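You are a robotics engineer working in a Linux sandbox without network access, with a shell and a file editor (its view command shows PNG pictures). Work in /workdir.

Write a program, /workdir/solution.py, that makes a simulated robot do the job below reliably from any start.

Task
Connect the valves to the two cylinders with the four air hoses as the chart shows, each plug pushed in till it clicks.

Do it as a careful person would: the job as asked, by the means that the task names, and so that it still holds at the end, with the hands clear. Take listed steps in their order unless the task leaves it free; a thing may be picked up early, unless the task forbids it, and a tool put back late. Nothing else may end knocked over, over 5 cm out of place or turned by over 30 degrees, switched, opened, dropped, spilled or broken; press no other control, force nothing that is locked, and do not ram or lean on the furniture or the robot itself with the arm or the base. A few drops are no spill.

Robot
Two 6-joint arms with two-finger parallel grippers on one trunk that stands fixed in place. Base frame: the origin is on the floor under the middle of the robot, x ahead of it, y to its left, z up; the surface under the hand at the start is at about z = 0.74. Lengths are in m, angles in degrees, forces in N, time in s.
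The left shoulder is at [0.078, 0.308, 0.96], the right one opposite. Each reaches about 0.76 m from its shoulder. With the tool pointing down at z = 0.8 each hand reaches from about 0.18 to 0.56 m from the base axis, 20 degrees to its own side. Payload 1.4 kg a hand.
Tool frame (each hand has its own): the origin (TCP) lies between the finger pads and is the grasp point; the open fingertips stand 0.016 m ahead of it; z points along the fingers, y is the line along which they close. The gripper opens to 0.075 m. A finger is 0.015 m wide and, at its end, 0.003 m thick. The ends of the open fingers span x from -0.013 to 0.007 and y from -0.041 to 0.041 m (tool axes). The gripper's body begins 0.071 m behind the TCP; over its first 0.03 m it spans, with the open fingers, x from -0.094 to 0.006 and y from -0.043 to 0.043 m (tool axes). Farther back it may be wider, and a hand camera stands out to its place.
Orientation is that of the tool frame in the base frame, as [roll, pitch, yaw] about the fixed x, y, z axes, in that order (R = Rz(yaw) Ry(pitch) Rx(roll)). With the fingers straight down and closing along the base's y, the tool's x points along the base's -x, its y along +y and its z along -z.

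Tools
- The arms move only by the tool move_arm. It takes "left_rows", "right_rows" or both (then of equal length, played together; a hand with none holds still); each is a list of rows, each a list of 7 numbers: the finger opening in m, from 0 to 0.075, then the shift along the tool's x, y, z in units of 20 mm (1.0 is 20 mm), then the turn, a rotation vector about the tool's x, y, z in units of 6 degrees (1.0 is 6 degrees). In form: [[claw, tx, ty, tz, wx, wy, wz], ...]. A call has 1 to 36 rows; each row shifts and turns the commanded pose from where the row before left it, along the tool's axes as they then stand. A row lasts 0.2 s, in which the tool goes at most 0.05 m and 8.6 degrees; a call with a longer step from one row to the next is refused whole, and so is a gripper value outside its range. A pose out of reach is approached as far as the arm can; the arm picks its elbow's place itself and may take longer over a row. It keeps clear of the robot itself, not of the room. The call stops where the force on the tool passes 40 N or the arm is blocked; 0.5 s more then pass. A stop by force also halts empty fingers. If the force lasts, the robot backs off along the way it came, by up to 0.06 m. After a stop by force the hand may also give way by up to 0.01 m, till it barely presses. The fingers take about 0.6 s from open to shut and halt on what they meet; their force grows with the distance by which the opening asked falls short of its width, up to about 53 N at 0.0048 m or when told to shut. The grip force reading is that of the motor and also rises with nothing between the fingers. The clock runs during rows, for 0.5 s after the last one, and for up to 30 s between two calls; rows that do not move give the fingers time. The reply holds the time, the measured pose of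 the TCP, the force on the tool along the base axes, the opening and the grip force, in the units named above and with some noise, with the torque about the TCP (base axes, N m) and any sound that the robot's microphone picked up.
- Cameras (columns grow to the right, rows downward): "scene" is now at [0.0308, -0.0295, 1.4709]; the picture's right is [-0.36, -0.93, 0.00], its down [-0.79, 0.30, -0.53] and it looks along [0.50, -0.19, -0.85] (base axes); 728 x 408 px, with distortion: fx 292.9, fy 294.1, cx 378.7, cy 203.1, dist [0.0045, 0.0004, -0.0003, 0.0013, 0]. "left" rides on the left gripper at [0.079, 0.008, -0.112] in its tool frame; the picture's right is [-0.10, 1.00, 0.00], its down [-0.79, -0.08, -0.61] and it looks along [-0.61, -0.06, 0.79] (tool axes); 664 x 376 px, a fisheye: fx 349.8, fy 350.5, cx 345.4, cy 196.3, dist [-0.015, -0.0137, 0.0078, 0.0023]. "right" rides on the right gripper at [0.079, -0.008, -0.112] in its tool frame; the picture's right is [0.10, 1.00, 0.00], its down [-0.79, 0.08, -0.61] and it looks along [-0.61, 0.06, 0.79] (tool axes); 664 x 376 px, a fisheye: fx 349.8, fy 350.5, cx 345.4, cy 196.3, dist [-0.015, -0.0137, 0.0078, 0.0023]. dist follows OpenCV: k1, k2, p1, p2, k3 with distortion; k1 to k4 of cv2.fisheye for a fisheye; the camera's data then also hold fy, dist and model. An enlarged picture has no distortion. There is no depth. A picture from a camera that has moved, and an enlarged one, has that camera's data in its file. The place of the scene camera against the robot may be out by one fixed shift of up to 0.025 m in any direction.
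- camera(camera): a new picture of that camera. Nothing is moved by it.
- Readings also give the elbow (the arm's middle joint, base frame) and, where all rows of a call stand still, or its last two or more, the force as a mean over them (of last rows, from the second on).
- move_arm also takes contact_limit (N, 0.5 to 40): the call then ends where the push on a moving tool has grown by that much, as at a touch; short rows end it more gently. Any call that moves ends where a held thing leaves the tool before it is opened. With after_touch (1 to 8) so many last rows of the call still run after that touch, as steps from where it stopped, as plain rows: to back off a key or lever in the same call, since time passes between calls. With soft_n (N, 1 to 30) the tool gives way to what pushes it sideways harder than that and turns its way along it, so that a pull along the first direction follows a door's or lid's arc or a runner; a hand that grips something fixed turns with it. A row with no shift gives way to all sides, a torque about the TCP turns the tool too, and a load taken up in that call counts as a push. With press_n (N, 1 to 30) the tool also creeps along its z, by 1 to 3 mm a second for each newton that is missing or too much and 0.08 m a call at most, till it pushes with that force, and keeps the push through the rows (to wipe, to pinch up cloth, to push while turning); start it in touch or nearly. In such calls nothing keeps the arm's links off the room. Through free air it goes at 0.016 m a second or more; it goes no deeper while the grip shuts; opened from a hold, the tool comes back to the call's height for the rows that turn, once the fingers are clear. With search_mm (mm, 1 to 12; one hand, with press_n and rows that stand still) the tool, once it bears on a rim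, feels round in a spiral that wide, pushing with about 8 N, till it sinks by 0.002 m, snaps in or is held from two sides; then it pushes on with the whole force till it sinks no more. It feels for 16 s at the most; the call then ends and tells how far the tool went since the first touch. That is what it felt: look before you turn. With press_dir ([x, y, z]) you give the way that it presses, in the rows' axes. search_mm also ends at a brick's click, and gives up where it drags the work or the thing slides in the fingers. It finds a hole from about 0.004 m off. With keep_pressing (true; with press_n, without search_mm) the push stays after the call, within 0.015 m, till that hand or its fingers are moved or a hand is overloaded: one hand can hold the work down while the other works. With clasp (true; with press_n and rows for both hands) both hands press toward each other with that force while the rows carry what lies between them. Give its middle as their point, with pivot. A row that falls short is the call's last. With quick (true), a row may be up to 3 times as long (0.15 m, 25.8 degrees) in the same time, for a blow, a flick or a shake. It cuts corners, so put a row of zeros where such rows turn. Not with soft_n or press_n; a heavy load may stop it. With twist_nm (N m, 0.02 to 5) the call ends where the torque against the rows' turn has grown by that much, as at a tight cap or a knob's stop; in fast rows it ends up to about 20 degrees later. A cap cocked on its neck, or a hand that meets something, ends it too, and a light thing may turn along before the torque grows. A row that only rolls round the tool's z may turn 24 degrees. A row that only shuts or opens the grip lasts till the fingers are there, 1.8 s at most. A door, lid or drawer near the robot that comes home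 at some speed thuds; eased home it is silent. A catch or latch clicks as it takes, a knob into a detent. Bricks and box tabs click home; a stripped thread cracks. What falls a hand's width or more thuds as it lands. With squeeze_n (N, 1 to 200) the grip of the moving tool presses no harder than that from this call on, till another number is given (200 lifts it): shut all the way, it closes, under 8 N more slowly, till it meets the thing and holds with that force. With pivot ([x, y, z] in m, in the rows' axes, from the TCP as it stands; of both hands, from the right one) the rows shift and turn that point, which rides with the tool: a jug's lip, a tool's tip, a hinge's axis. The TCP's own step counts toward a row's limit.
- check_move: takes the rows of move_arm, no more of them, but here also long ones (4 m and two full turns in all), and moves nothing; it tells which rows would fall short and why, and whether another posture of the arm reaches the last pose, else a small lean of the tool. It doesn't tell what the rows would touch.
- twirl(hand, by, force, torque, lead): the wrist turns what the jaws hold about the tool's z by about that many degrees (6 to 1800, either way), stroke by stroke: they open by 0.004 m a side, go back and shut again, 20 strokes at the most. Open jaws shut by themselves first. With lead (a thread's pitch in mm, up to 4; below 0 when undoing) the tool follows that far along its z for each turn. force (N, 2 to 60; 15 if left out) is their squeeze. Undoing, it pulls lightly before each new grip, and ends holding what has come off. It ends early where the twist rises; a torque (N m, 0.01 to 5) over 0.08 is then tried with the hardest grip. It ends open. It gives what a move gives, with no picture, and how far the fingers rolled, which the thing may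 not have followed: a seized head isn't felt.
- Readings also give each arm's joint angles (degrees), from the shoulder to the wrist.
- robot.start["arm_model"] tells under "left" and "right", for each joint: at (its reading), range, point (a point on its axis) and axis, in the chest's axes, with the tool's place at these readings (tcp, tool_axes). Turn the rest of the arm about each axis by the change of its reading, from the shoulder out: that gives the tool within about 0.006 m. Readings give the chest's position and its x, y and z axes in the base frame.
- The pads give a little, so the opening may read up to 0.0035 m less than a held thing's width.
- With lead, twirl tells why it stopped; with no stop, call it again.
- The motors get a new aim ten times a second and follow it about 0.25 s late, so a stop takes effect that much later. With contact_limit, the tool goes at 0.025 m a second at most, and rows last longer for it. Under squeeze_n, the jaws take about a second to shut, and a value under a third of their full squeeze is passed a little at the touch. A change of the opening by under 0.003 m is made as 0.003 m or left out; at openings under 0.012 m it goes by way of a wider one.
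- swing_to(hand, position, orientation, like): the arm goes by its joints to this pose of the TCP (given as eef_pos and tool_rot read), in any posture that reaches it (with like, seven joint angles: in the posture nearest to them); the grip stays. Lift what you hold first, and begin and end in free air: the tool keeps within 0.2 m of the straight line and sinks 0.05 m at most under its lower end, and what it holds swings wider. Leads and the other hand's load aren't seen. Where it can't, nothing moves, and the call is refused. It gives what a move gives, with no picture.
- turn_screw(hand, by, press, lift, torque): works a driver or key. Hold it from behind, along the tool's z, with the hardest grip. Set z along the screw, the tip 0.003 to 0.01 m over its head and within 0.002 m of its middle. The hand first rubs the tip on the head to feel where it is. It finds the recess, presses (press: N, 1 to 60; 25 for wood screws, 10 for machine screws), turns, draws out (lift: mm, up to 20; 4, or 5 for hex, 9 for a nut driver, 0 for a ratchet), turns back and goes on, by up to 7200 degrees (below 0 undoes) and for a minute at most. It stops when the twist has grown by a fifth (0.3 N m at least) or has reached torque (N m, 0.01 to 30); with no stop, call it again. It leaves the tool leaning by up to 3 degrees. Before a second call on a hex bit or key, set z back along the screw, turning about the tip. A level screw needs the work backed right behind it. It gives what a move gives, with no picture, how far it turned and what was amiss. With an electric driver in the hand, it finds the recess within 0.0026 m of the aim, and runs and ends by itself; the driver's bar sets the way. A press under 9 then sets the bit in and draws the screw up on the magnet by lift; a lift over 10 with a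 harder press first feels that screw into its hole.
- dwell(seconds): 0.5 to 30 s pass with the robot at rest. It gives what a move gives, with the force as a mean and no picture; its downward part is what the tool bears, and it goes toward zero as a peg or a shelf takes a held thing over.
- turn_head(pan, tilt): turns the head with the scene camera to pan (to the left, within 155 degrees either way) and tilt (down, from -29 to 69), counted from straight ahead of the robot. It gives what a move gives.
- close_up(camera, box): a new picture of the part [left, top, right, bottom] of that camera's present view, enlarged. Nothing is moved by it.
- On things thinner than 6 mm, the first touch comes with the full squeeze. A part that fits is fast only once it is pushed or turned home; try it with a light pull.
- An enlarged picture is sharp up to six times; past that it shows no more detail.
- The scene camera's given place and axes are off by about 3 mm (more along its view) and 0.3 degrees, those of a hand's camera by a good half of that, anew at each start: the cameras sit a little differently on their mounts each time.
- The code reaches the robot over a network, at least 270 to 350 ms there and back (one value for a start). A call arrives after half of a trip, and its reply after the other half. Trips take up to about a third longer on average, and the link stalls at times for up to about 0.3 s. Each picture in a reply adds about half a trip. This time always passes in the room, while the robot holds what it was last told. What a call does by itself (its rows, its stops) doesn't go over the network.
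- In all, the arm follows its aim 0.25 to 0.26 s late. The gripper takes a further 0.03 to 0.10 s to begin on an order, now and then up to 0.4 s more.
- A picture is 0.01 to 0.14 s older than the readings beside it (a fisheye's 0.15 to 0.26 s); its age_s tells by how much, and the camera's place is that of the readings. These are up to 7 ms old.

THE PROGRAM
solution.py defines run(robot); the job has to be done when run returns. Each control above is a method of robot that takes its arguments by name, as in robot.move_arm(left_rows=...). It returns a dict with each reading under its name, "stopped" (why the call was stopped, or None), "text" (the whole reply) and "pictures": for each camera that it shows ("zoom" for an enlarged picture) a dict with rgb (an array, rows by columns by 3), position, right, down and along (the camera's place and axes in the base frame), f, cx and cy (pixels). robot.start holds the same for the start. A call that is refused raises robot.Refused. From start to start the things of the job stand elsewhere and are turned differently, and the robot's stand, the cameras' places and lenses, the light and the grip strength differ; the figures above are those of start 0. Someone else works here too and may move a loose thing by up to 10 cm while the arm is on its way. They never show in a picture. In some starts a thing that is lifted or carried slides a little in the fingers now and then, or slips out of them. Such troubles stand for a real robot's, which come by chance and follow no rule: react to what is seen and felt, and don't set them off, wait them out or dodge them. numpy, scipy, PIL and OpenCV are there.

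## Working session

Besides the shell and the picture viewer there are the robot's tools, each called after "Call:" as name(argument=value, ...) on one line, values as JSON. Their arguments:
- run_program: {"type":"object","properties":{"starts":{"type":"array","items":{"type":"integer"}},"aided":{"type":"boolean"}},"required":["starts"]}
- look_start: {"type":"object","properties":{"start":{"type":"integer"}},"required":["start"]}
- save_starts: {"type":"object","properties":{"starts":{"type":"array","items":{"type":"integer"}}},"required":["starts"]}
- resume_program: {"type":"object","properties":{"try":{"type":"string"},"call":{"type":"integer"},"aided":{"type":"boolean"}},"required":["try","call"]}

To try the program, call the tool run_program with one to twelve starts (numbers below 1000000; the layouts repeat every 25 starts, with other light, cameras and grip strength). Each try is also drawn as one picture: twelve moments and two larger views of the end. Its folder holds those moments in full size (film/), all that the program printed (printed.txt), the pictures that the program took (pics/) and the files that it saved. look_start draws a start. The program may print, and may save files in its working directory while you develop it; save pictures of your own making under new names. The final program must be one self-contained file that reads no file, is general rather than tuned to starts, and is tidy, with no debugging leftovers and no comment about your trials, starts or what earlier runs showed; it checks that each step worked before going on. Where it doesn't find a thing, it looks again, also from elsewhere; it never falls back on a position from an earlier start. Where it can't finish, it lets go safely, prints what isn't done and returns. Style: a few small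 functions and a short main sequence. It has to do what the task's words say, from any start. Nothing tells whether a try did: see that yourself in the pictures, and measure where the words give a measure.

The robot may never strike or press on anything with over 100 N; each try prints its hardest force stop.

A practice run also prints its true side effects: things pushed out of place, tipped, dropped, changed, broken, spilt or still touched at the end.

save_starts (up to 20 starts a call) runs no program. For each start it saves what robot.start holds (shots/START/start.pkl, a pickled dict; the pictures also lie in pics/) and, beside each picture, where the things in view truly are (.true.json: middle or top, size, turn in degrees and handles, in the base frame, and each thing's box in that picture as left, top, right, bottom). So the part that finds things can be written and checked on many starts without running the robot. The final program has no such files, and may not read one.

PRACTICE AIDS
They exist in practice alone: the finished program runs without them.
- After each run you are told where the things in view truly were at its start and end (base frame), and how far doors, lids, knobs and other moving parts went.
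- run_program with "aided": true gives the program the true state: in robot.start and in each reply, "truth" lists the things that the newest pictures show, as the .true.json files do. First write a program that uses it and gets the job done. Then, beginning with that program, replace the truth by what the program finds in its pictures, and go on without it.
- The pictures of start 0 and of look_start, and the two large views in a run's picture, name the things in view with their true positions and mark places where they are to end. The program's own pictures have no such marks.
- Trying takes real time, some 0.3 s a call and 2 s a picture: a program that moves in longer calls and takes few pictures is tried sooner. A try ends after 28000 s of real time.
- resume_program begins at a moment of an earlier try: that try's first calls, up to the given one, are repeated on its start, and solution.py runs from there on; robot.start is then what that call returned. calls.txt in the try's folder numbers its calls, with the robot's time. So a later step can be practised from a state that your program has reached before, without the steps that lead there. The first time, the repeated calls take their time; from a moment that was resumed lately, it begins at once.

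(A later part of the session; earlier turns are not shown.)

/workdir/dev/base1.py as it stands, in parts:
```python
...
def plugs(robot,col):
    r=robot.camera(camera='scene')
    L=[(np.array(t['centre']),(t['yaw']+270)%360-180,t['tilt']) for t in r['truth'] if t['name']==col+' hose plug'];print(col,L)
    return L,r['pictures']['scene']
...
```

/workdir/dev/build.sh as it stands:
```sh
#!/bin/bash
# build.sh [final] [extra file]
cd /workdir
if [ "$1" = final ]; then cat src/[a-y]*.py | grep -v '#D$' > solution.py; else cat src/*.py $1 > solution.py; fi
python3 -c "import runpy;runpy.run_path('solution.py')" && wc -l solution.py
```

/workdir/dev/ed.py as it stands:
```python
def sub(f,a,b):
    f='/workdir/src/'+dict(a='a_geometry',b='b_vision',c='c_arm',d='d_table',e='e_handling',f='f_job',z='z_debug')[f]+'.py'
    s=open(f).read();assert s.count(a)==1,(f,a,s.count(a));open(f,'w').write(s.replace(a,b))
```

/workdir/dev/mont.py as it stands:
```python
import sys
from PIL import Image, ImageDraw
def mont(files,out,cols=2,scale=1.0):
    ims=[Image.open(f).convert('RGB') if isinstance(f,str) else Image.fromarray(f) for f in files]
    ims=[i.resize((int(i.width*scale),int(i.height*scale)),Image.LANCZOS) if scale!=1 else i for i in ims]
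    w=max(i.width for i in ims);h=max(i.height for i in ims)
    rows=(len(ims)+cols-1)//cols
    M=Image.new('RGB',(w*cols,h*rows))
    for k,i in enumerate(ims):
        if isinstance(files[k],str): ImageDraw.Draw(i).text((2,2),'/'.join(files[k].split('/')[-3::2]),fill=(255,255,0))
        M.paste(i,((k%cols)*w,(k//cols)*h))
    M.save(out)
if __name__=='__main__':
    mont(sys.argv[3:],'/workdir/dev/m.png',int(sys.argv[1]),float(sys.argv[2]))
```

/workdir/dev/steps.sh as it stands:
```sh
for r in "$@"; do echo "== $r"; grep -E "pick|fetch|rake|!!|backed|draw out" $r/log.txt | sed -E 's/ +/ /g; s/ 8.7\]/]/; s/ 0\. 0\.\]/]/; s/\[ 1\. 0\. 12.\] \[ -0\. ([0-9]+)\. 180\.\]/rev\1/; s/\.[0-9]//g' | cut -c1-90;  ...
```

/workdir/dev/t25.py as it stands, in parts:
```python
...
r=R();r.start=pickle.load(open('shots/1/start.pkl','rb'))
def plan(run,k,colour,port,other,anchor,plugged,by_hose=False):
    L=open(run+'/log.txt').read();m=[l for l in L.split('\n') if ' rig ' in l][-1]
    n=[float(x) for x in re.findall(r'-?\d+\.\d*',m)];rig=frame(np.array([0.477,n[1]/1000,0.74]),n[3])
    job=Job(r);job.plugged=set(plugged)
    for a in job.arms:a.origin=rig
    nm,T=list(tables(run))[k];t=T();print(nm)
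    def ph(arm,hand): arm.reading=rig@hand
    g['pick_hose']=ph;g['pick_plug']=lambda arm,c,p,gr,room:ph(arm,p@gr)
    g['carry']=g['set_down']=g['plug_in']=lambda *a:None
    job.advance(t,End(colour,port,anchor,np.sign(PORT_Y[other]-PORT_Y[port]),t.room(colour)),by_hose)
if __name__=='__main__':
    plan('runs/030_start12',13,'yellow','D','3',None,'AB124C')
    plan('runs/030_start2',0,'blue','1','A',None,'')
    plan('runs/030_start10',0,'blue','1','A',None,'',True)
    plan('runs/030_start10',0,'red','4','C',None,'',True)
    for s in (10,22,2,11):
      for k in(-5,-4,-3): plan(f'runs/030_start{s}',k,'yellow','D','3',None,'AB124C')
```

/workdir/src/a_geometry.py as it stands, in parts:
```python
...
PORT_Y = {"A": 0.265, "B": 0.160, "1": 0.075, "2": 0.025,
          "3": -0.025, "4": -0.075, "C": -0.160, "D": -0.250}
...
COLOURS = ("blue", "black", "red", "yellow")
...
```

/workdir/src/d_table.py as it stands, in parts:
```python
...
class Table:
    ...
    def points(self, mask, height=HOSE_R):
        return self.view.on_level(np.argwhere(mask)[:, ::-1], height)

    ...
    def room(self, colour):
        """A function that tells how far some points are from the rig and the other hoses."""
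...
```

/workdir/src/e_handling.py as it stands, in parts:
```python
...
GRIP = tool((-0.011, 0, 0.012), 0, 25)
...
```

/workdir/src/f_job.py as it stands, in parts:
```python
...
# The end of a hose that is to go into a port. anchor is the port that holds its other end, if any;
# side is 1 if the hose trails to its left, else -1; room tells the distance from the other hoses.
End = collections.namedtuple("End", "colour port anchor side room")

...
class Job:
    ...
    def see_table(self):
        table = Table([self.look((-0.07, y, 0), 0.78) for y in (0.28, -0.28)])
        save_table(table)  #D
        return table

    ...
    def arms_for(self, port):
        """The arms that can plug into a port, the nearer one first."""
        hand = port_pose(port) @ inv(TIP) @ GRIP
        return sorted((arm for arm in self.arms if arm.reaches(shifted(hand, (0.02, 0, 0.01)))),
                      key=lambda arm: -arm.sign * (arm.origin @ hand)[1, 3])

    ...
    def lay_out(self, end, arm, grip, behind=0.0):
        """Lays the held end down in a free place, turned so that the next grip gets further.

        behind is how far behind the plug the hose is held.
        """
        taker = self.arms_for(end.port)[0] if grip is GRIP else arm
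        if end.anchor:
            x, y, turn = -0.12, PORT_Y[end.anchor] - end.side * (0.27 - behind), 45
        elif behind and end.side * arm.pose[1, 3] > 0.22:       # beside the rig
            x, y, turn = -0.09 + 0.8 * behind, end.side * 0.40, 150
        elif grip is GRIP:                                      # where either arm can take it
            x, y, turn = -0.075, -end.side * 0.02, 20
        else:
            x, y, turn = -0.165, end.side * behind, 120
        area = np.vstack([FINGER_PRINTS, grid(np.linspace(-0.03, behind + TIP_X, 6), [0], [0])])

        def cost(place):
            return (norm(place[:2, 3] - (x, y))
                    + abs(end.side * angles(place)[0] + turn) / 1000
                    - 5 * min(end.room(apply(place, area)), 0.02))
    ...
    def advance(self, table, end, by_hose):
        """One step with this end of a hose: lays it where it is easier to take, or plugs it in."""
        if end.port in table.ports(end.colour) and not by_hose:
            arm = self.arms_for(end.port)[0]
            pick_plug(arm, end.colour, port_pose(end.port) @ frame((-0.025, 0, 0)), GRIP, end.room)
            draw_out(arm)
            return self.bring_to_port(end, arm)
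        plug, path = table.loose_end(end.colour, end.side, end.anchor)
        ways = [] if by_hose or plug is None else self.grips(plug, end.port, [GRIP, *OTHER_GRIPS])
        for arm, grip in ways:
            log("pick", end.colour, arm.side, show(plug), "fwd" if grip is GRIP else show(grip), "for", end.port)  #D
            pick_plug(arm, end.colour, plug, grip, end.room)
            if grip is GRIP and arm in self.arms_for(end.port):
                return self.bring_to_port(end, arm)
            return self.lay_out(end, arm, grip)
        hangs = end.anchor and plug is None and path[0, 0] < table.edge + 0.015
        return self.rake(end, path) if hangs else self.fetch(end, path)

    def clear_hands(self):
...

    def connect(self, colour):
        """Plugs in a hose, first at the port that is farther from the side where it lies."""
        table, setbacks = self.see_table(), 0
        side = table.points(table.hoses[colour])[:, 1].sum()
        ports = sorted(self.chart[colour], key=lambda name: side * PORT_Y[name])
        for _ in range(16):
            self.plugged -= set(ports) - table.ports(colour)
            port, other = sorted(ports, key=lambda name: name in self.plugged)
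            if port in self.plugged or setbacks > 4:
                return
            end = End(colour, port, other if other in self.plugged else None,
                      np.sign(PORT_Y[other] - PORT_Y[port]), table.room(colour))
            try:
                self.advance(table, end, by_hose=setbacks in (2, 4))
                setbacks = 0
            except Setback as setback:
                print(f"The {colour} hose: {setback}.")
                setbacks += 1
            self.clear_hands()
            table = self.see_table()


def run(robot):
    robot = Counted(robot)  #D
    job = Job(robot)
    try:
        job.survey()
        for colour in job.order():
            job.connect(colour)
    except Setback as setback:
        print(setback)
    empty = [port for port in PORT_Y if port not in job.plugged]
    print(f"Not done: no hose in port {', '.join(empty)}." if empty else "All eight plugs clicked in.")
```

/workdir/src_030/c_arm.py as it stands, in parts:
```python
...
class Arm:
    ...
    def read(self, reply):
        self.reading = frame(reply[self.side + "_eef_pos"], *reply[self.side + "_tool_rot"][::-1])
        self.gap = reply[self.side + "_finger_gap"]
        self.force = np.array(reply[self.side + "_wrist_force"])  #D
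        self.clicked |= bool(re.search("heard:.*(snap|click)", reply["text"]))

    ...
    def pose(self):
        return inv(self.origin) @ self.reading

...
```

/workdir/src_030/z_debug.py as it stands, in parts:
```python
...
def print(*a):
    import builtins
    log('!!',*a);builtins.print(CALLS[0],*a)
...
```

View /workdir/dev/m.png

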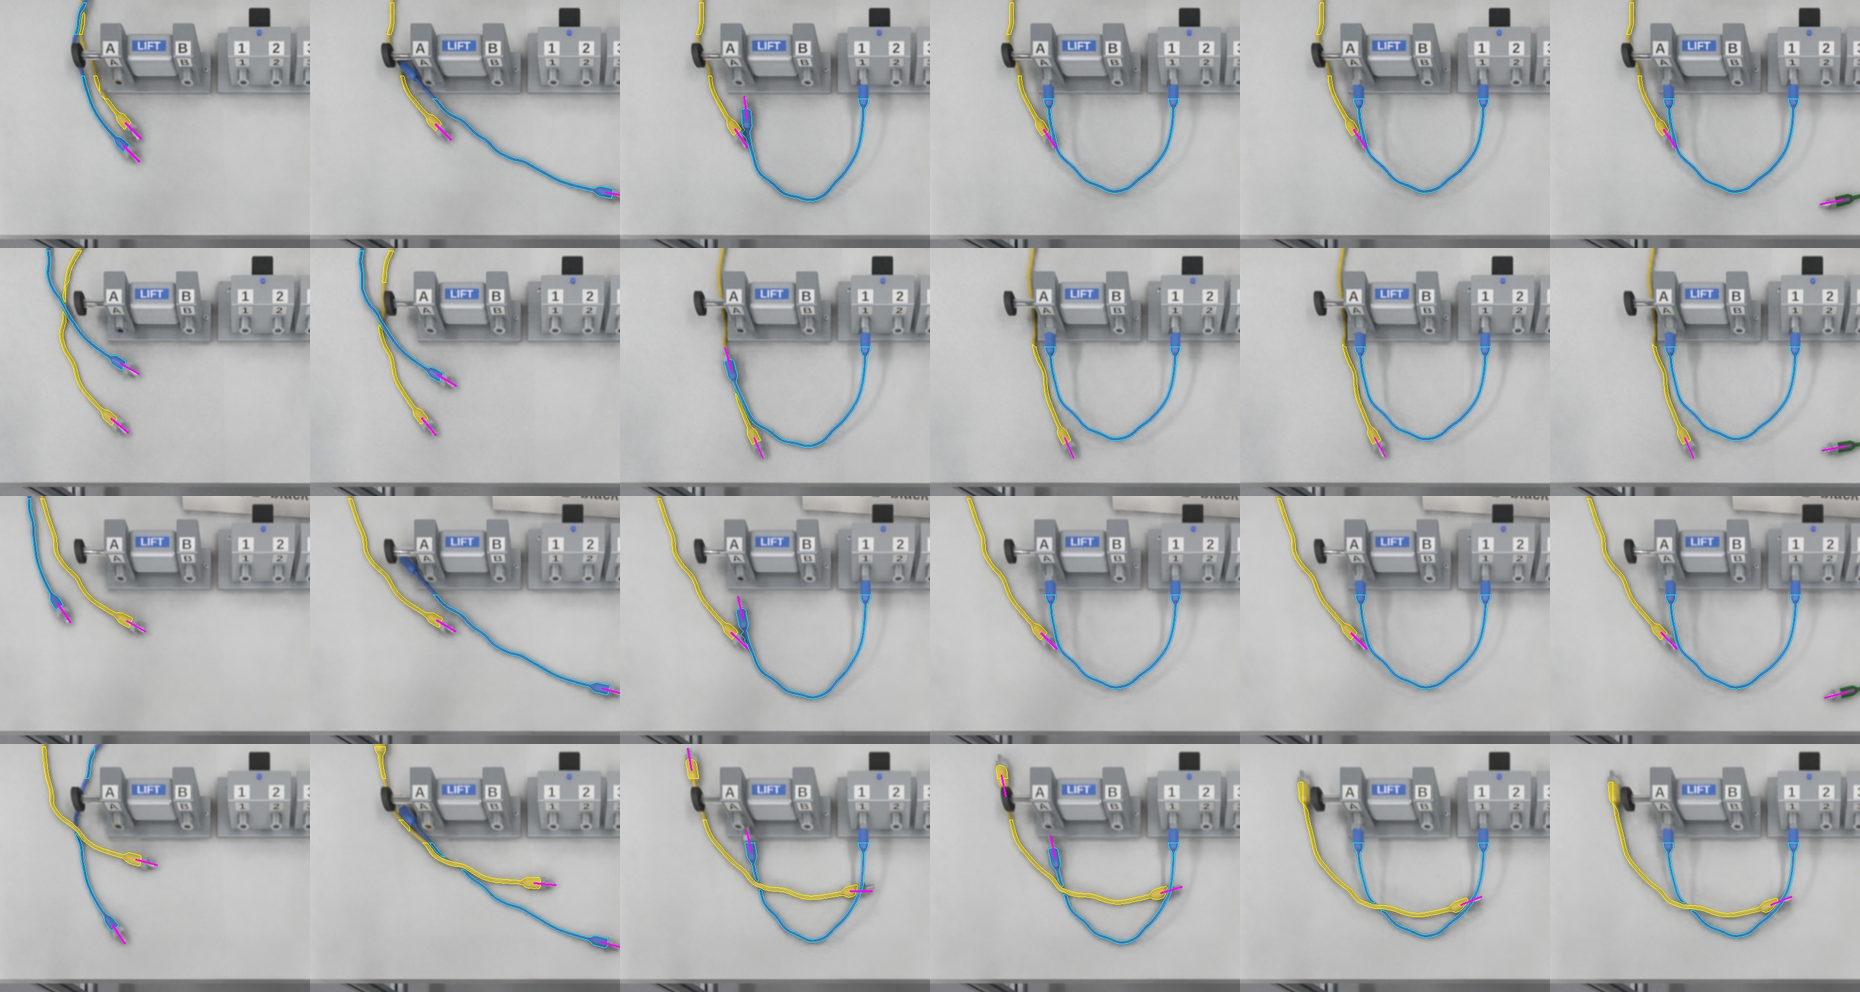

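```bash
cd /workdir/dev && python3 - <<'EOF'
from ed import sub
sub('f','''# side is 1 if the hose trails to its left, else -1; room tells the distance from the other hoses.
End = collections.namedtuple("End", "colour port anchor side room")''','''# side is 1 if the hose trails to its left, else -1; room tells the distance from the other hoses;
# with aside, it is only to be laid out of the way for now.
End = collections.namedtuple("End", "colour port anchor side room aside")''')
sub('f','''        elif behind and end.side * arm.pose[1, 3] > 0.22:       # beside the rig
            x, y, turn = -0.09 + 0.8 * behind, end.side * 0.40, 150
        elif grip is GRIP:                                      # where either arm can take it
''','''        elif end.aside or behind and end.side * arm.pose[1, 3] > 0.22:
            x, y, turn = -0.09 + 0.8 * behind, end.side * 0.38, 150
        elif grip is GRIP:      # for the other arm
''')
sub('f','''            if grip is GRIP and arm in self.arms_for(end.port):''','''            if grip is GRIP and arm in self.arms_for(end.port) and not end.aside:''')
s=open('../src/f_job.py').read()
a=s.index('    def connect(');b=s.index('def run(')
s=s[:a]+'''    def next_end(self, table, colour, aside=False):
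        """A hose goes first into the port that is farther from the side where it lies."""
        side = table.points(table.hoses[colour])[:, 1].sum()
        port, other = sorted(self.chart[colour],
                             key=lambda name: (name in self.plugged, side * PORT_Y[name]))
        return End(colour, port, other if other in self.plugged else None,
                   np.sign(PORT_Y[other] - PORT_Y[port]), table.room(colour), aside)

    def in_the_way(self, table, colour):
        """Once a hose is drawn to the front: the end of another that it would shut in, if any."""
        if (table.points(table.hoses[colour])[:, 0] > 0.13).any():
            return None
        for other, name in itertools.product(COLOURS, self.chart[colour]):
            near = [norm(plug[:2, 3] - (-0.04, PORT_Y[name])) < 0.05 for plug in table.plugs[other]]
            if any(near) and other != colour and self.plugged.isdisjoint(self.chart[other]):
                return self.next_end(table, other, aside=True)
        return None

    def connect(self, colour):
        """Works on a hose step by step, with a look at the table before each, till both ends are in."""
        ports, setbacks = set(self.chart[colour]), 0
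        for _ in range(18):
            table = self.see_table()
            self.plugged -= ports - table.ports(colour)
            if ports <= self.plugged or setbacks > 4:
                return
            end = not setbacks and self.in_the_way(table, colour) or self.next_end(table, colour)
            try:
                self.advance(table, end, by_hose=setbacks in (2, 4))
                setbacks = 0
            except Setback as setback:
                print(f"The {end.colour} hose: {setback}.")
                setbacks += 1
            self.clear_hands()


'''+s[b:]
open('../src/f_job.py','w').write(s)
EOF
cd ..; dev/build.sh; python3 - <<'EOF'
s=open('dev/t25.py').read()
s=s.replace("job.advance(t,End(colour,port,anchor,np.sign(PORT_Y[other]-PORT_Y[port]),t.room(colour)),by_hose)","job.chart=dict(blue=['A','1'],black=['B','2'],yellow=['3','D'],red=['4','C']);job.advance(t,job.in_the_way(t,colour) or job.next_end(t,colour),by_hose)")
s=s.replace("colour,port,other,anchor,plugged,by","colour,plugged,by")
s=s[:s.index("if __name__")]+'''if __name__=='__main__':
    for s in (12,11):
        for k in (0,1): plan(f'runs/030_start{s}',k,'blue','')
    plan('runs/030_start2',0,'blue','')
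    plan('runs/030_start10',0,'blue','',True)
    plan('runs/030_start10',0,'red','',True)
    for s in (10,22,2,11):
      for k in(-4,-3): plan(f'runs/030_start{s}',k,'yellow','AB124C')
'''
open('dev/t25.py','w').write(s)
EOF
time python3 dev/t25.py
```

```text
1107 solution.py
runs/030_start12/table_0014.jpg
pick blue left [-79.7 267.7   8.7] [-135.    0.    0.] [ 1.  0. 12.] [ -0.  15. 180.] for 1
  lay [-165.     0.     8.7] [-120.    0.    0.] 0.143
runs/030_start12/table_0028.jpg
pick yellow left [-45.1 263.7   8.7] [-135.    0.    0.] [ 1.  0. 12.] [ -0.  15. 180.] for D
  lay [-90.  380.    8.7] [-150.    0.    0.] 0.102
runs/030_start11/table_0014.jpg
pick blue left [-20.4 373.1   8.7] [-145.    0.    0.] [ 1.  0. 12.] [ -0.  15. 180.] for 1
  lay [-165.     0.     8.7] [-130.    0.    0.] 0.144
runs/030_start11/table_0028.jpg
pick yellow left [-46.1 263.4   8.7] [-120.    0.    0.] [ 1.  0. 12.] [ -0.  15. 180.] for D
  lay [-90.  380.    8.7] [-150.    0.    0.] 0.102
runs/030_start2/table_0014.jpg
fetch blue left [ 59.9 363.8   8.7] [-152.3    0.     0. ] 0.13000000000000003
  lay [ 14.  420.    8.7] [-150.    0.    0.] 0.025
runs/030_start10/table_0014.jpg
fetch blue left [-26.5 360.6   8.7] [-151.8    0.     0. ] 0.04
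  lay [-58.  380.    8.7] [-150.    0.    0.] 0.041
runs/030_start10/table_0014.jpg
fetch red right [ -49.4 -450.     8.7] [161.9   0.    0. ] 0.04
  lay [ -73.  -400.     8.7] [150.   0.   0.] 0.025
runs/030_start10/table_0288.jpg
pick yellow left [-174.8   12.7    8.7] [-80.   0.   0.] fwd for D
  lay [-75.  -20.    8.7] [-20.   0.   0.] 0.026
runs/030_start10/table_0302.jpg
pick yellow right [-105.7  -13.9    8.7] [-20.   0.   0.] fwd for D
runs/030_start22/table_0310.jpg
pick yellow left [-152.9   -4.8    8.7] [-100.    0.    0.] fwd for D
  lay [-75.  -20.    8.7] [-20.   0.   0.] 0.021
runs/030_start22/table_0324.jpg
pick yellow right [-135.2  -25.5    8.7] [-35.   0.   0.] fwd for D
runs/030_start2/table_0254.jpg
pick yellow left [-156.7    2.5    8.7] [-110.    0.    0.] fwd for D
  lay [-75.  -20.    8.7] [-20.   0.   0.] 0.023
runs/030_start2/table_0268.jpg
pick yellow right [-116.2  -18.2    8.7] [-35.   0.   0.] fwd for D
runs/030_start11/table_0257.jpg
pick yellow left [-154.8   -7.3    8.7] [-110.    0.    0.] fwd for D
  lay [-75.  -20.    8.7] [-20.   0.   0.] 0.021
runs/030_start11/table_0271.jpg
pick yellow right [-137.   -23.1    8.7] [-35.   0.   0.] fwd for D
real	0m29.576s
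user	0m29.776s
sys	0m1.903s
```

Call:
run_program(starts=[137,136,127,167,168,104,106,109,113,115,120,124])

```text
start 137: the program ran to its end; ended at 891 s after 362 calls; force stops 0; side effects: none; picture: runs/032_start137/film.png
truly, at the start (base frame, m): blue air hose middle [0.561, 0.281, 0.746]; blue hose plug middle [0.392, 0.222, 0.749], turned 135.0 degrees; blue hose plug middle [0.735, 0.228, 0.749], turned -130.0 degrees; black air hose middle [0.546, -0.344, 0.744]; black hose plug middle [0.368, -0.306, 0.749], turned 55.0 degrees; black hose plug middle [0.716, -0.277, 0.749], turned -45.0 degrees; yellow air hose middle [0.602, 0.278, 0.744]; yellow hose plug middle [0.428, 0.22, 0.749], turned 130.0 degrees; yellow hose plug middle [0.778, 0.232, 0.749], turned -130.0 degrees; red air hose middle [0.544, -0.46, 0.744]; red hose plug middle [0.362, -0.447, 0.749], turned 62.0 degrees; red hose plug middle [0.703, -0.371, 0.749], turned -37.0 degrees
truly, at the end (base frame, m): blue air hose middle [0.372, 0.129, 0.769]; blue hose plug middle [0.467, 0.035, 0.782], turned -90.0 degrees; blue hose plug middle [0.467, 0.225, 0.782], turned -90.0 degrees; black air hose middle [0.366, 0.052, 0.77]; black hose plug middle [0.467, 0.12, 0.782], turned -90.0 degrees; black hose plug middle [0.467, -0.015, 0.782], turned -90.0 degrees; yellow air hose middle [0.378, -0.178, 0.772]; yellow hose plug middle [0.467, -0.29, 0.782], turned -90.0 degrees; yellow hose plug middle [0.467, -0.065, 0.782], turned -90.0 degrees; red air hose middle [0.364, -0.157, 0.765]; red hose plug middle [0.467, -0.115, 0.782], turned -91.0 degrees; red hose plug middle [0.467, -0.2, 0.782], turned -90.0 degrees
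362 All eight plugs clicked in.

start 136: the program ran to its end; ended at 853 s after 362 calls; force stops 0; side effects: none; picture: runs/032_start136/film.png
truly, at the start (base frame, m): blue air hose middle [0.63, 0.304, 0.746]; blue hose plug middle [0.45, 0.279, 0.749], turned 122.0 degrees; blue hose plug middle [0.792, 0.223, 0.749], turned -141.0 degrees; black air hose middle [0.53, -0.423, 0.747]; black hose plug middle [0.385, -0.321, 0.749], turned 29.0 degrees; black hose plug middle [0.705, -0.404, 0.749], turned -55.0 degrees; yellow air hose middle [0.573, 0.279, 0.744]; yellow hose plug middle [0.427, 0.166, 0.749], turned 151.0 degrees; yellow hose plug middle [0.759, 0.319, 0.749], turned -91.0 degrees; red air hose middle [0.486, -0.398, 0.744]; red hose plug middle [0.322, -0.318, 0.749], turned 38.0 degrees; red hose plug middle [0.671, -0.382, 0.749], turned -66.0 degrees
truly, at the end (base frame, m): blue air hose middle [0.372, 0.08, 0.767]; blue hose plug middle [0.467, -0.015, 0.782], turned -90.0 degrees; blue hose plug middle [0.467, 0.175, 0.782], turned -90.0 degrees; black air hose middle [0.366, 0.002, 0.769]; black hose plug middle [0.467, 0.07, 0.782], turned -91.0 degrees; black hose plug middle [0.467, -0.065, 0.782], turned -90.0 degrees; yellow air hose middle [0.378, -0.228, 0.772]; yellow hose plug middle [0.467, -0.34, 0.782], turned -90.0 degrees; yellow hose plug middle [0.467, -0.115, 0.782], turned -90.0 degrees; red air hose middle [0.364, -0.207, 0.766]; red hose plug middle [0.467, -0.165, 0.782], turned -91.0 degrees; red hose plug middle [0.467, -0.25, 0.782], turned -90.0 degrees
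41 The yellow hose: the left arm: stopped in row 4 (left hand): the held thing left the tool; the commanded pose is now the measured one.
362 All eight plugs clicked in.

start 127: the program ran to its end; ended at 863 s after 366 calls; force stops 0; side effects: none; picture: runs/032_start127/film.png
truly, at the start (base frame, m): blue air hose middle [0.592, 0.273, 0.746]; blue hose plug middle [0.441, 0.177, 0.749], turned 148.0 degrees; blue hose plug middle [0.772, 0.258, 0.749], turned -120.0 degrees; black air hose middle [0.47, -0.384, 0.75]; black hose plug middle [0.319, -0.284, 0.749], turned 33.0 degrees; black hose plug middle [0.653, -0.385, 0.749], turned -67.0 degrees; yellow air hose middle [0.519, 0.256, 0.744]; yellow hose plug middle [0.352, 0.192, 0.749], turned 137.0 degrees; yellow hose plug middle [0.695, 0.209, 0.749], turned -128.0 degrees; red air hose middle [0.597, -0.464, 0.744]; red hose plug middle [0.431, -0.389, 0.749], turned 42.0 degrees; red hose plug middle [0.777, -0.436, 0.749], turned -58.0 degrees
truly, at the end (base frame, m): blue air hose middle [0.372, 0.079, 0.769]; blue hose plug middle [0.467, -0.015, 0.782], turned -90.0 degrees; blue hose plug middle [0.467, 0.175, 0.782], turned -90.0 degrees; black air hose middle [0.365, 0.004, 0.777]; black hose plug middle [0.467, 0.07, 0.782], turned -90.0 degrees; black hose plug middle [0.467, -0.065, 0.782], turned -89.0 degrees; yellow air hose middle [0.378, -0.227, 0.771]; yellow hose plug middle [0.467, -0.34, 0.782], turned -90.0 degrees; yellow hose plug middle [0.467, -0.115, 0.782], turned -90.0 degrees; red air hose middle [0.364, -0.206, 0.765]; red hose plug middle [0.467, -0.165, 0.782], turned -91.0 degrees; red hose plug middle [0.466, -0.25, 0.782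], turned -90.0 degrees
366 All eight plugs clicked in.

start 167: the program ran to its end; ended at 869 s after 364 calls; force stops 0; side effects: none; picture: runs/032_start167/film.png
truly, at the start (base frame, m): blue air hose middle [0.587, 0.346, 0.744]; blue hose plug middle [0.419, 0.277, 0.749], turned 136.0 degrees; black air hose middle [0.609, -0.37, 0.744]; black hose plug middle [0.435, -0.314, 0.749], turned 49.0 degrees; yellow air hose middle [0.548, 0.436, 0.744]; yellow hose plug middle [0.372, 0.387, 0.749], turned 129.0 degrees; yellow hose plug middle [0.721, 0.379, 0.749], turned -131.0 degrees; red air hose middle [0.506, -0.397, 0.745]; red hose plug middle [0.339, -0.323, 0.749], turned 43.0 degrees; red hose plug middle [0.685, -0.367, 0.749], turned -58.0 degrees
truly, at the end (base frame, m): blue air hose middle [0.372, 0.13, 0.768]; blue hose plug middle [0.467, 0.035, 0.782], turned -90.0 degrees; blue hose plug middle [0.467, 0.225, 0.782], turned -90.0 degrees; black air hose middle [0.366, 0.052, 0.77]; black hose plug middle [0.467, 0.12, 0.782], turned -91.0 degrees; black hose plug middle [0.467, -0.015, 0.782], turned -90.0 degrees; yellow air hose middle [0.378, -0.178, 0.772]; yellow hose plug middle [0.467, -0.29, 0.782], turned -90.0 degrees; yellow hose plug middle [0.467, -0.065, 0.782], turned -90.0 degrees; red air hose middle [0.364, -0.157, 0.765]; red hose plug middle [0.467, -0.115, 0.782], turned -91.0 degrees; red hose plug middle [0.467, -0.2, 0.782], turned -89.0 degrees
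285 The yellow hose: the left arm: stopped in row 11 (left hand): the held thing left the tool; the commanded pose is now the measured one.
364 All eight plugs clicked in.

start 168: the program ran to its end; ended at 857 s after 352 calls; force stops 0; side effects: none; picture: runs/032_start168/film.png
truly, at the start (base frame, m): blue air hose middle [0.513, 0.284, 0.744]; blue hose plug middle [0.335, 0.24, 0.749], turned 128.0 degrees; blue hose plug middle [0.689, 0.229, 0.749], turned -129.0 degrees; black air hose middle [0.576, -0.372, 0.744]; black hose plug middle [0.421, -0.275, 0.749], turned 35.0 degrees; black hose plug middle [0.758, -0.367, 0.749], turned -65.0 degrees; yellow air hose middle [0.566, 0.32, 0.747]; yellow hose plug middle [0.443, 0.2, 0.749], turned 166.0 degrees; yellow hose plug middle [0.74, 0.312, 0.749], turned -120.0 degrees; red air hose middle [0.549, -0.52, 0.744]; red hose plug middle [0.369, -0.495, 0.749], turned 59.0 degrees; red hose plug middle [0.714, -0.442, 0.749], turned -41.0 degrees
truly, at the end (base frame, m): blue air hose middle [0.372, 0.13, 0.77]; blue hose plug middle [0.467, 0.035, 0.782], turned -90.0 degrees; blue hose plug middle [0.467, 0.225, 0.781], turned -90.0 degrees; black air hose middle [0.367, 0.052, 0.767]; black hose plug middle [0.467, 0.12, 0.782], turned -91.0 degrees; black hose plug middle [0.467, -0.015, 0.782], turned -89.0 degrees; yellow air hose middle [0.378, -0.178, 0.771]; yellow hose plug middle [0.467, -0.29, 0.782], turned -90.0 degrees; yellow hose plug middle [0.467, -0.065, 0.782], turned -90.0 degrees; red air hose middle [0.364, -0.157, 0.764]; red hose plug middle [0.467, -0.115, 0.782], turned -90.0 degrees; red hose plug middle [0.467, -0.2, 0.782],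 turned -89.0 degrees
352 All eight plugs clicked in.

start 104: the program ran to its end; ended at 837 s after 350 calls; force stops 0; side effects: none; picture: runs/032_start104/film.png
truly, at the start (base frame, m): blue air hose middle [0.469, 0.237, 0.744]; blue hose plug middle [0.326, 0.124, 0.749], turned 152.0 degrees; blue hose plug middle [0.651, 0.252, 0.749], turned -109.0 degrees; black air hose middle [0.512, -0.328, 0.744]; black hose plug middle [0.352, -0.24, 0.749], turned 38.0 degrees; black hose plug middle [0.694, -0.312, 0.749], turned -62.0 degrees; yellow air hose middle [0.556, 0.386, 0.744]; yellow hose plug middle [0.375, 0.364, 0.749], turned 120.0 degrees; yellow hose plug middle [0.719, 0.303, 0.749], turned -140.0 degrees; red air hose middle [0.515, -0.494, 0.744]; red hose plug middle [0.335, -0.466, 0.749], turned 58.0 degrees; red hose plug middle [0.681, -0.417, 0.749], turned -42.0 degrees
truly, at the end (base frame, m): blue air hose middle [0.372, 0.13, 0.767]; blue hose plug middle [0.467, 0.035, 0.782], turned -90.0 degrees; blue hose plug middle [0.467, 0.225, 0.782], turned -90.0 degrees; black air hose middle [0.366, 0.052, 0.769]; black hose plug middle [0.467, 0.12, 0.782], turned -91.0 degrees; black hose plug middle [0.467, -0.015, 0.782], turned -90.0 degrees; yellow air hose middle [0.378, -0.177, 0.772]; yellow hose plug middle [0.467, -0.29, 0.782], turned -90.0 degrees; yellow hose plug middle [0.467, -0.065, 0.782], turned -90.0 degrees; red air hose middle [0.364, -0.157, 0.765]; red hose plug middle [0.467, -0.115, 0.782], turned -90.0 degrees; red hose plug middle [0.467, -0.2, 0.782], turned -90.0 degrees
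350 All eight plugs clicked in.

start 106: the program ran to its end; ended at 858 s after 356 calls; force stops 0; side effects: none; picture: runs/032_start106/film.png
truly, at the start (base frame, m): blue air hose middle [0.55, 0.253, 0.744]; blue hose plug middle [0.373, 0.206, 0.749], turned 128.0 degrees; blue hose plug middle [0.722, 0.194, 0.749], turned -132.0 degrees; black air hose middle [0.592, -0.394, 0.744]; black hose plug middle [0.426, -0.318, 0.749], turned 42.0 degrees; black hose plug middle [0.772, -0.364, 0.749], turned -58.0 degrees; yellow air hose middle [0.557, 0.426, 0.744]; yellow hose plug middle [0.374, 0.419, 0.749], turned 115.0 degrees; yellow hose plug middle [0.711, 0.329, 0.749], turned -145.0 degrees; red air hose middle [0.466, -0.513, 0.744]; red hose plug middle [0.309, -0.421, 0.749], turned 36.0 degrees; red hose plug middle [0.648, -0.503, 0.749], turned -64.0 degrees
truly, at the end (base frame, m): blue air hose middle [0.372, 0.13, 0.767]; blue hose plug middle [0.467, 0.035, 0.782], turned -90.0 degrees; blue hose plug middle [0.467, 0.225, 0.782], turned -90.0 degrees; black air hose middle [0.366, 0.052, 0.769]; black hose plug middle [0.467, 0.12, 0.782], turned -91.0 degrees; black hose plug middle [0.467, -0.015, 0.782], turned -90.0 degrees; yellow air hose middle [0.378, -0.177, 0.772]; yellow hose plug middle [0.467, -0.29, 0.782], turned -90.0 degrees; yellow hose plug middle [0.467, -0.065, 0.782], turned -90.0 degrees; red air hose middle [0.364, -0.157, 0.765]; red hose plug middle [0.467, -0.115, 0.782], turned -91.0 degrees; red hose plug middle [0.467, -0.2, 0.782], turned -90.0 degrees
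356 All eight plugs clicked in.

start 109: the program ran to its end; ended at 1036 s after 441 calls; force stops 0; side effects: none; picture: runs/032_start109/film.png
truly, at the start (base frame, m): blue air hose middle [0.52, 0.411, 0.744]; blue hose plug middle [0.35, 0.345, 0.749], turned 134.0 degrees; blue hose plug middle [0.698, 0.371, 0.749], turned -126.0 degrees; black air hose middle [0.595, -0.294, 0.744]; black hose plug middle [0.413, -0.274, 0.749], turned 61.0 degrees; black hose plug middle [0.757, -0.21, 0.749], turned -39.0 degrees; yellow air hose middle [0.497, 0.534, 0.744]; yellow hose plug middle [0.316, 0.506, 0.749], turned 122.0 degrees; yellow hose plug middle [0.662, 0.457, 0.749], turned -138.0 degrees; red air hose middle [0.587, -0.396, 0.744]; red hose plug middle [0.405, -0.397, 0.749], turned 67.0 degrees; red hose plug middle [0.739, -0.295, 0.749], turned -33.0 degrees
truly, at the end (base frame, m): blue air hose middle [0.372, 0.23, 0.767]; blue hose plug middle [0.467, 0.135, 0.782], turned -90.0 degrees; blue hose plug middle [0.467, 0.325, 0.782], turned -90.0 degrees; black air hose middle [0.456, -0.314, 0.744]; black hose plug middle [0.285, -0.337, 0.749], turned 67.0 degrees; yellow air hose middle [0.378, -0.078, 0.772]; yellow hose plug middle [0.467, -0.19, 0.782], turned -90.0 degrees; yellow hose plug middle [0.467, 0.035, 0.782], turned -90.0 degrees; red air hose middle [0.364, -0.056, 0.765]; red hose plug middle [0.467, -0.015, 0.782], turned -91.0 degrees; red hose plug middle [0.467, -0.1, 0.782], turned -90.0 degrees; gauge beam middle [0.498, -0.728, 0.748], turned 0.0 degrees
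441 Not done: no hose in port B, 2.

start 113: the program ran to its end; ended at 774 s after 327 calls; force stops 0; side effects: none; picture: runs/032_start113/film.png
truly, at the start (base frame, m): blue air hose middle [0.562, 0.292, 0.744]; blue hose plug middle [0.39, 0.231, 0.749], turned 133.0 degrees; blue hose plug middle [0.739, 0.247, 0.749], turned -127.0 degrees; black air hose middle [0.595, -0.371, 0.744]; black hose plug middle [0.435, -0.283, 0.749], turned 38.0 degrees; black hose plug middle [0.777, -0.355, 0.749], turned -62.0 degrees; yellow air hose middle [0.493, 0.385, 0.744]; yellow hose plug middle [0.319, 0.33, 0.749], turned 131.0 degrees; yellow hose plug middle [0.669, 0.335, 0.749], turned -129.0 degrees; red air hose middle [0.508, -0.507, 0.744]; red hose plug middle [0.337, -0.442, 0.749], turned 46.0 degrees; red hose plug middle [0.686, -0.467, 0.749], turned -54.0 degrees
truly, at the end (base frame, m): blue air hose middle [0.372, 0.13, 0.769]; blue hose plug middle [0.467, 0.035, 0.782], turned -90.0 degrees; blue hose plug middle [0.467, 0.225, 0.782], turned -90.0 degrees; black air hose middle [0.556, -0.433, 0.744]; black hose plug middle [0.374, -0.415, 0.749], turned 62.0 degrees; black hose plug middle [0.724, -0.353, 0.749], turned -45.0 degrees; yellow air hose middle [0.378, -0.178, 0.772]; yellow hose plug middle [0.467, -0.29, 0.782], turned -90.0 degrees; yellow hose plug middle [0.467, -0.065, 0.782], turned -90.0 degrees; red air hose middle [0.364, -0.157, 0.764]; red hose plug middle [0.467, -0.115, 0.782], turned -90.0 degrees; red hose plug middle [0.467, -0.2, 0.782], turned -90.0 degrees
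118 The black hose: the fingers stand on something.
128 The black hose: the fingers stand on something.
131 The black hose: it can't be gripped.
140 The black hose: the fingers stand on something.
143 The black hose: it can't be gripped.
327 Not done: no hose in port B, 2.

start 115: the program ran to its end; ended at 850 s after 349 calls; force stops 0; side effects: none; picture: runs/032_start115/film.png
truly, at the start (base frame, m): blue air hose middle [0.527, 0.309, 0.744]; blue hose plug middle [0.357, 0.242, 0.749], turned 135.0 degrees; black air hose middle [0.602, -0.448, 0.744]; black hose plug middle [0.421, -0.429, 0.749], turned 61.0 degrees; black hose plug middle [0.763, -0.362, 0.749], turned -39.0 degrees; yellow air hose middle [0.519, 0.433, 0.744]; yellow hose plug middle [0.339, 0.407, 0.749], turned 122.0 degrees; yellow hose plug middle [0.684, 0.355, 0.749], turned -139.0 degrees; red air hose middle [0.467, -0.514, 0.744]; red hose plug middle [0.307, -0.426, 0.749], turned 38.0 degrees; red hose plug middle [0.648, -0.499, 0.749], turned -62.0 degrees
truly, at the end (base frame, m): blue air hose middle [0.372, 0.13, 0.767]; blue hose plug middle [0.467, 0.035, 0.782], turned -90.0 degrees; blue hose plug middle [0.467, 0.225, 0.782], turned -90.0 degrees; black air hose middle [0.366, 0.052, 0.769]; black hose plug middle [0.467, 0.12, 0.782], turned -90.0 degrees; black hose plug middle [0.467, -0.015, 0.782], turned -90.0 degrees; yellow air hose middle [0.378, -0.178, 0.772]; yellow hose plug middle [0.467, -0.29, 0.782], turned -90.0 degrees; yellow hose plug middle [0.467, -0.065, 0.782], turned -90.0 degrees; red air hose middle [0.364, -0.157, 0.766]; red hose plug middle [0.467, -0.115, 0.782], turned -91.0 degrees; red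 hose plug middle [0.467, -0.2, 0.782], turned -90.0 degrees
349 All eight plugs clicked in.

start 120: the program ran to its end; ended at 1052 s after 453 calls; force stops 0; side effects: none; picture: runs/032_start120/film.png
truly, at the start (base frame, m): blue air hose middle [0.57, 0.268, 0.744]; blue hose plug middle [0.396, 0.211, 0.749], turned 131.0 degrees; blue hose plug middle [0.745, 0.22, 0.749], turned -129.0 degrees; black air hose middle [0.575, -0.435, 0.746]; black hose plug middle [0.414, -0.359, 0.749], turned 40.0 degrees; black hose plug middle [0.759, -0.418, 0.749], turned -60.0 degrees; yellow air hose middle [0.47, 0.421, 0.744]; yellow hose plug middle [0.305, 0.344, 0.749], turned 138.0 degrees; yellow hose plug middle [0.651, 0.392, 0.749], turned -122.0 degrees; red air hose middle [0.489, -0.514, 0.744]; red hose plug middle [0.314, -0.466, 0.749], turned 51.0 degrees; red hose plug middle [0.663, -0.457, 0.749], turned -48.0 degrees
truly, at the end (base frame, m): blue air hose middle [0.372, 0.13, 0.768]; blue hose plug middle [0.467, 0.035, 0.782], turned -90.0 degrees; blue hose plug middle [0.467, 0.225, 0.782], turned -90.0 degrees; black air hose middle [0.47, -0.358, 0.745]; black hose plug middle [0.286, -0.331, 0.749], turned 65.0 degrees; black hose plug middle [0.657, -0.326, 0.749], turned -63.0 degrees; yellow air hose middle [0.379, -0.178, 0.768]; yellow hose plug middle [0.467, -0.29, 0.782], turned -90.0 degrees; yellow hose plug middle [0.467, -0.065, 0.781], turned -90.0 degrees; red air hose middle [0.363, -0.157, 0.769]; red hose plug middle [0.467, -0.115, 0.782], turned -91.0 degrees; red hose plug middle [0.467, -0.2, 0.782], turned -90.0 degrees
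453 Not done: no hose in port B, 2.

start 124: the program ran to its end; ended at 857 s after 352 calls; force stops 0; side effects: none; picture: runs/032_start124/film.png
truly, at the start (base frame, m): blue air hose middle [0.583, 0.325, 0.75]; blue hose plug middle [0.419, 0.257, 0.749], turned 137.0 degrees; blue hose plug middle [0.765, 0.302, 0.749], turned -123.0 degrees; black air hose middle [0.549, -0.347, 0.744]; black hose plug middle [0.389, -0.26, 0.749], turned 38.0 degrees; black hose plug middle [0.73, -0.332, 0.749], turned -62.0 degrees; yellow air hose middle [0.497, 0.416, 0.744]; yellow hose plug middle [0.317, 0.386, 0.749], turned 123.0 degrees; yellow hose plug middle [0.663, 0.341, 0.749], turned -137.0 degrees; red air hose middle [0.596, -0.511, 0.744]; red hose plug middle [0.414, -0.507, 0.749], turned 65.0 degrees; red hose plug middle [0.751, -0.415, 0.749], turned -35.0 degrees
truly, at the end (base frame, m): blue air hose middle [0.373, 0.122, 0.775]; blue hose plug middle [0.467, 0.035, 0.782], turned -90.0 degrees; blue hose plug middle [0.467, 0.225, 0.782], turned -90.0 degrees; black air hose middle [0.366, 0.051, 0.773]; black hose plug middle [0.467, 0.12, 0.782], turned -91.0 degrees; black hose plug middle [0.467, -0.015, 0.782], turned -90.0 degrees; yellow air hose middle [0.378, -0.177, 0.771]; yellow hose plug middle [0.467, -0.29, 0.781], turned -90.0 degrees; yellow hose plug middle [0.467, -0.065, 0.782], turned -90.0 degrees; red air hose middle [0.364, -0.157, 0.764]; red hose plug middle [0.467, -0.115, 0.782], turned -90.0 degrees; red hose plug middle [0.467, -0.2, 0.782], turned -90.0 degrees
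352 All eight plugs clicked in.
```

```bash
cd /workdir; for s in 109 113 120; do sh dev/steps.sh runs/032_start$s | grep -E '==|black' | head -8; done; python3 - <<'EOF'
import sys;sys.path.insert(0,'dev')
from util import *
ims=[]
for s in (109,113,120):
    fs=sorted(glob.glob(f'runs/032_start{s}/table_*'))
    ims+=[cv2.imread(f)[...,::-1] for f in (fs[4],fs[7])]
mont(ims,'dev/m.png',2,0.62)
EOF
```

```text
== runs/032_start109
 97 fetch black right [ -20. -357] [156 0. 0. ] 04
107 fetch black right [ -58. -383] [148 0. 0. ] 04
117 fetch black right [ -62 -382] [147 0. 0. ] 04
127 fetch black right [ -60 -386] [147 0. 0. ] 04
137 fetch black right [ -64 -384] [148 0. 0. ] 04
147 fetch black right [ -64 -384] [148 0. 0. ] 04
157 fetch black right [ -63 -388.] [151 0. 0. ] 04
== runs/032_start113
111 pick black right [ -36 -250.] [130.] rev15 for B
118 !! The black hose: the fingers stand on something.
121 pick black right [ -36 -250.] [130.] rev15 for B
128 !! The black hose: the fingers stand on something.
131 !! The black hose: it can't be gripped.
133 pick black right [ -36 -250.] [130.] rev15 for B
140 !! The black hose: the fingers stand on something.
== runs/032_start120
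 94 fetch black right [ -28 -358] [132 0. 0. ] 04
104 fetch black right [ -63 -381] [146 0. 0. ] 04
114 fetch black right [ -60 -384] [146 0. 0. ] 04
124 fetch black right [ -62 -386] [146 0. 0. ] 04
134 fetch black right [ -63 -384] [145 0. 0. ] 04
144 fetch black right [ -61 -387] [144 0. 0. ] 04
154 fetch black right [ -64 -383] [146 0. 0. ] 04
```

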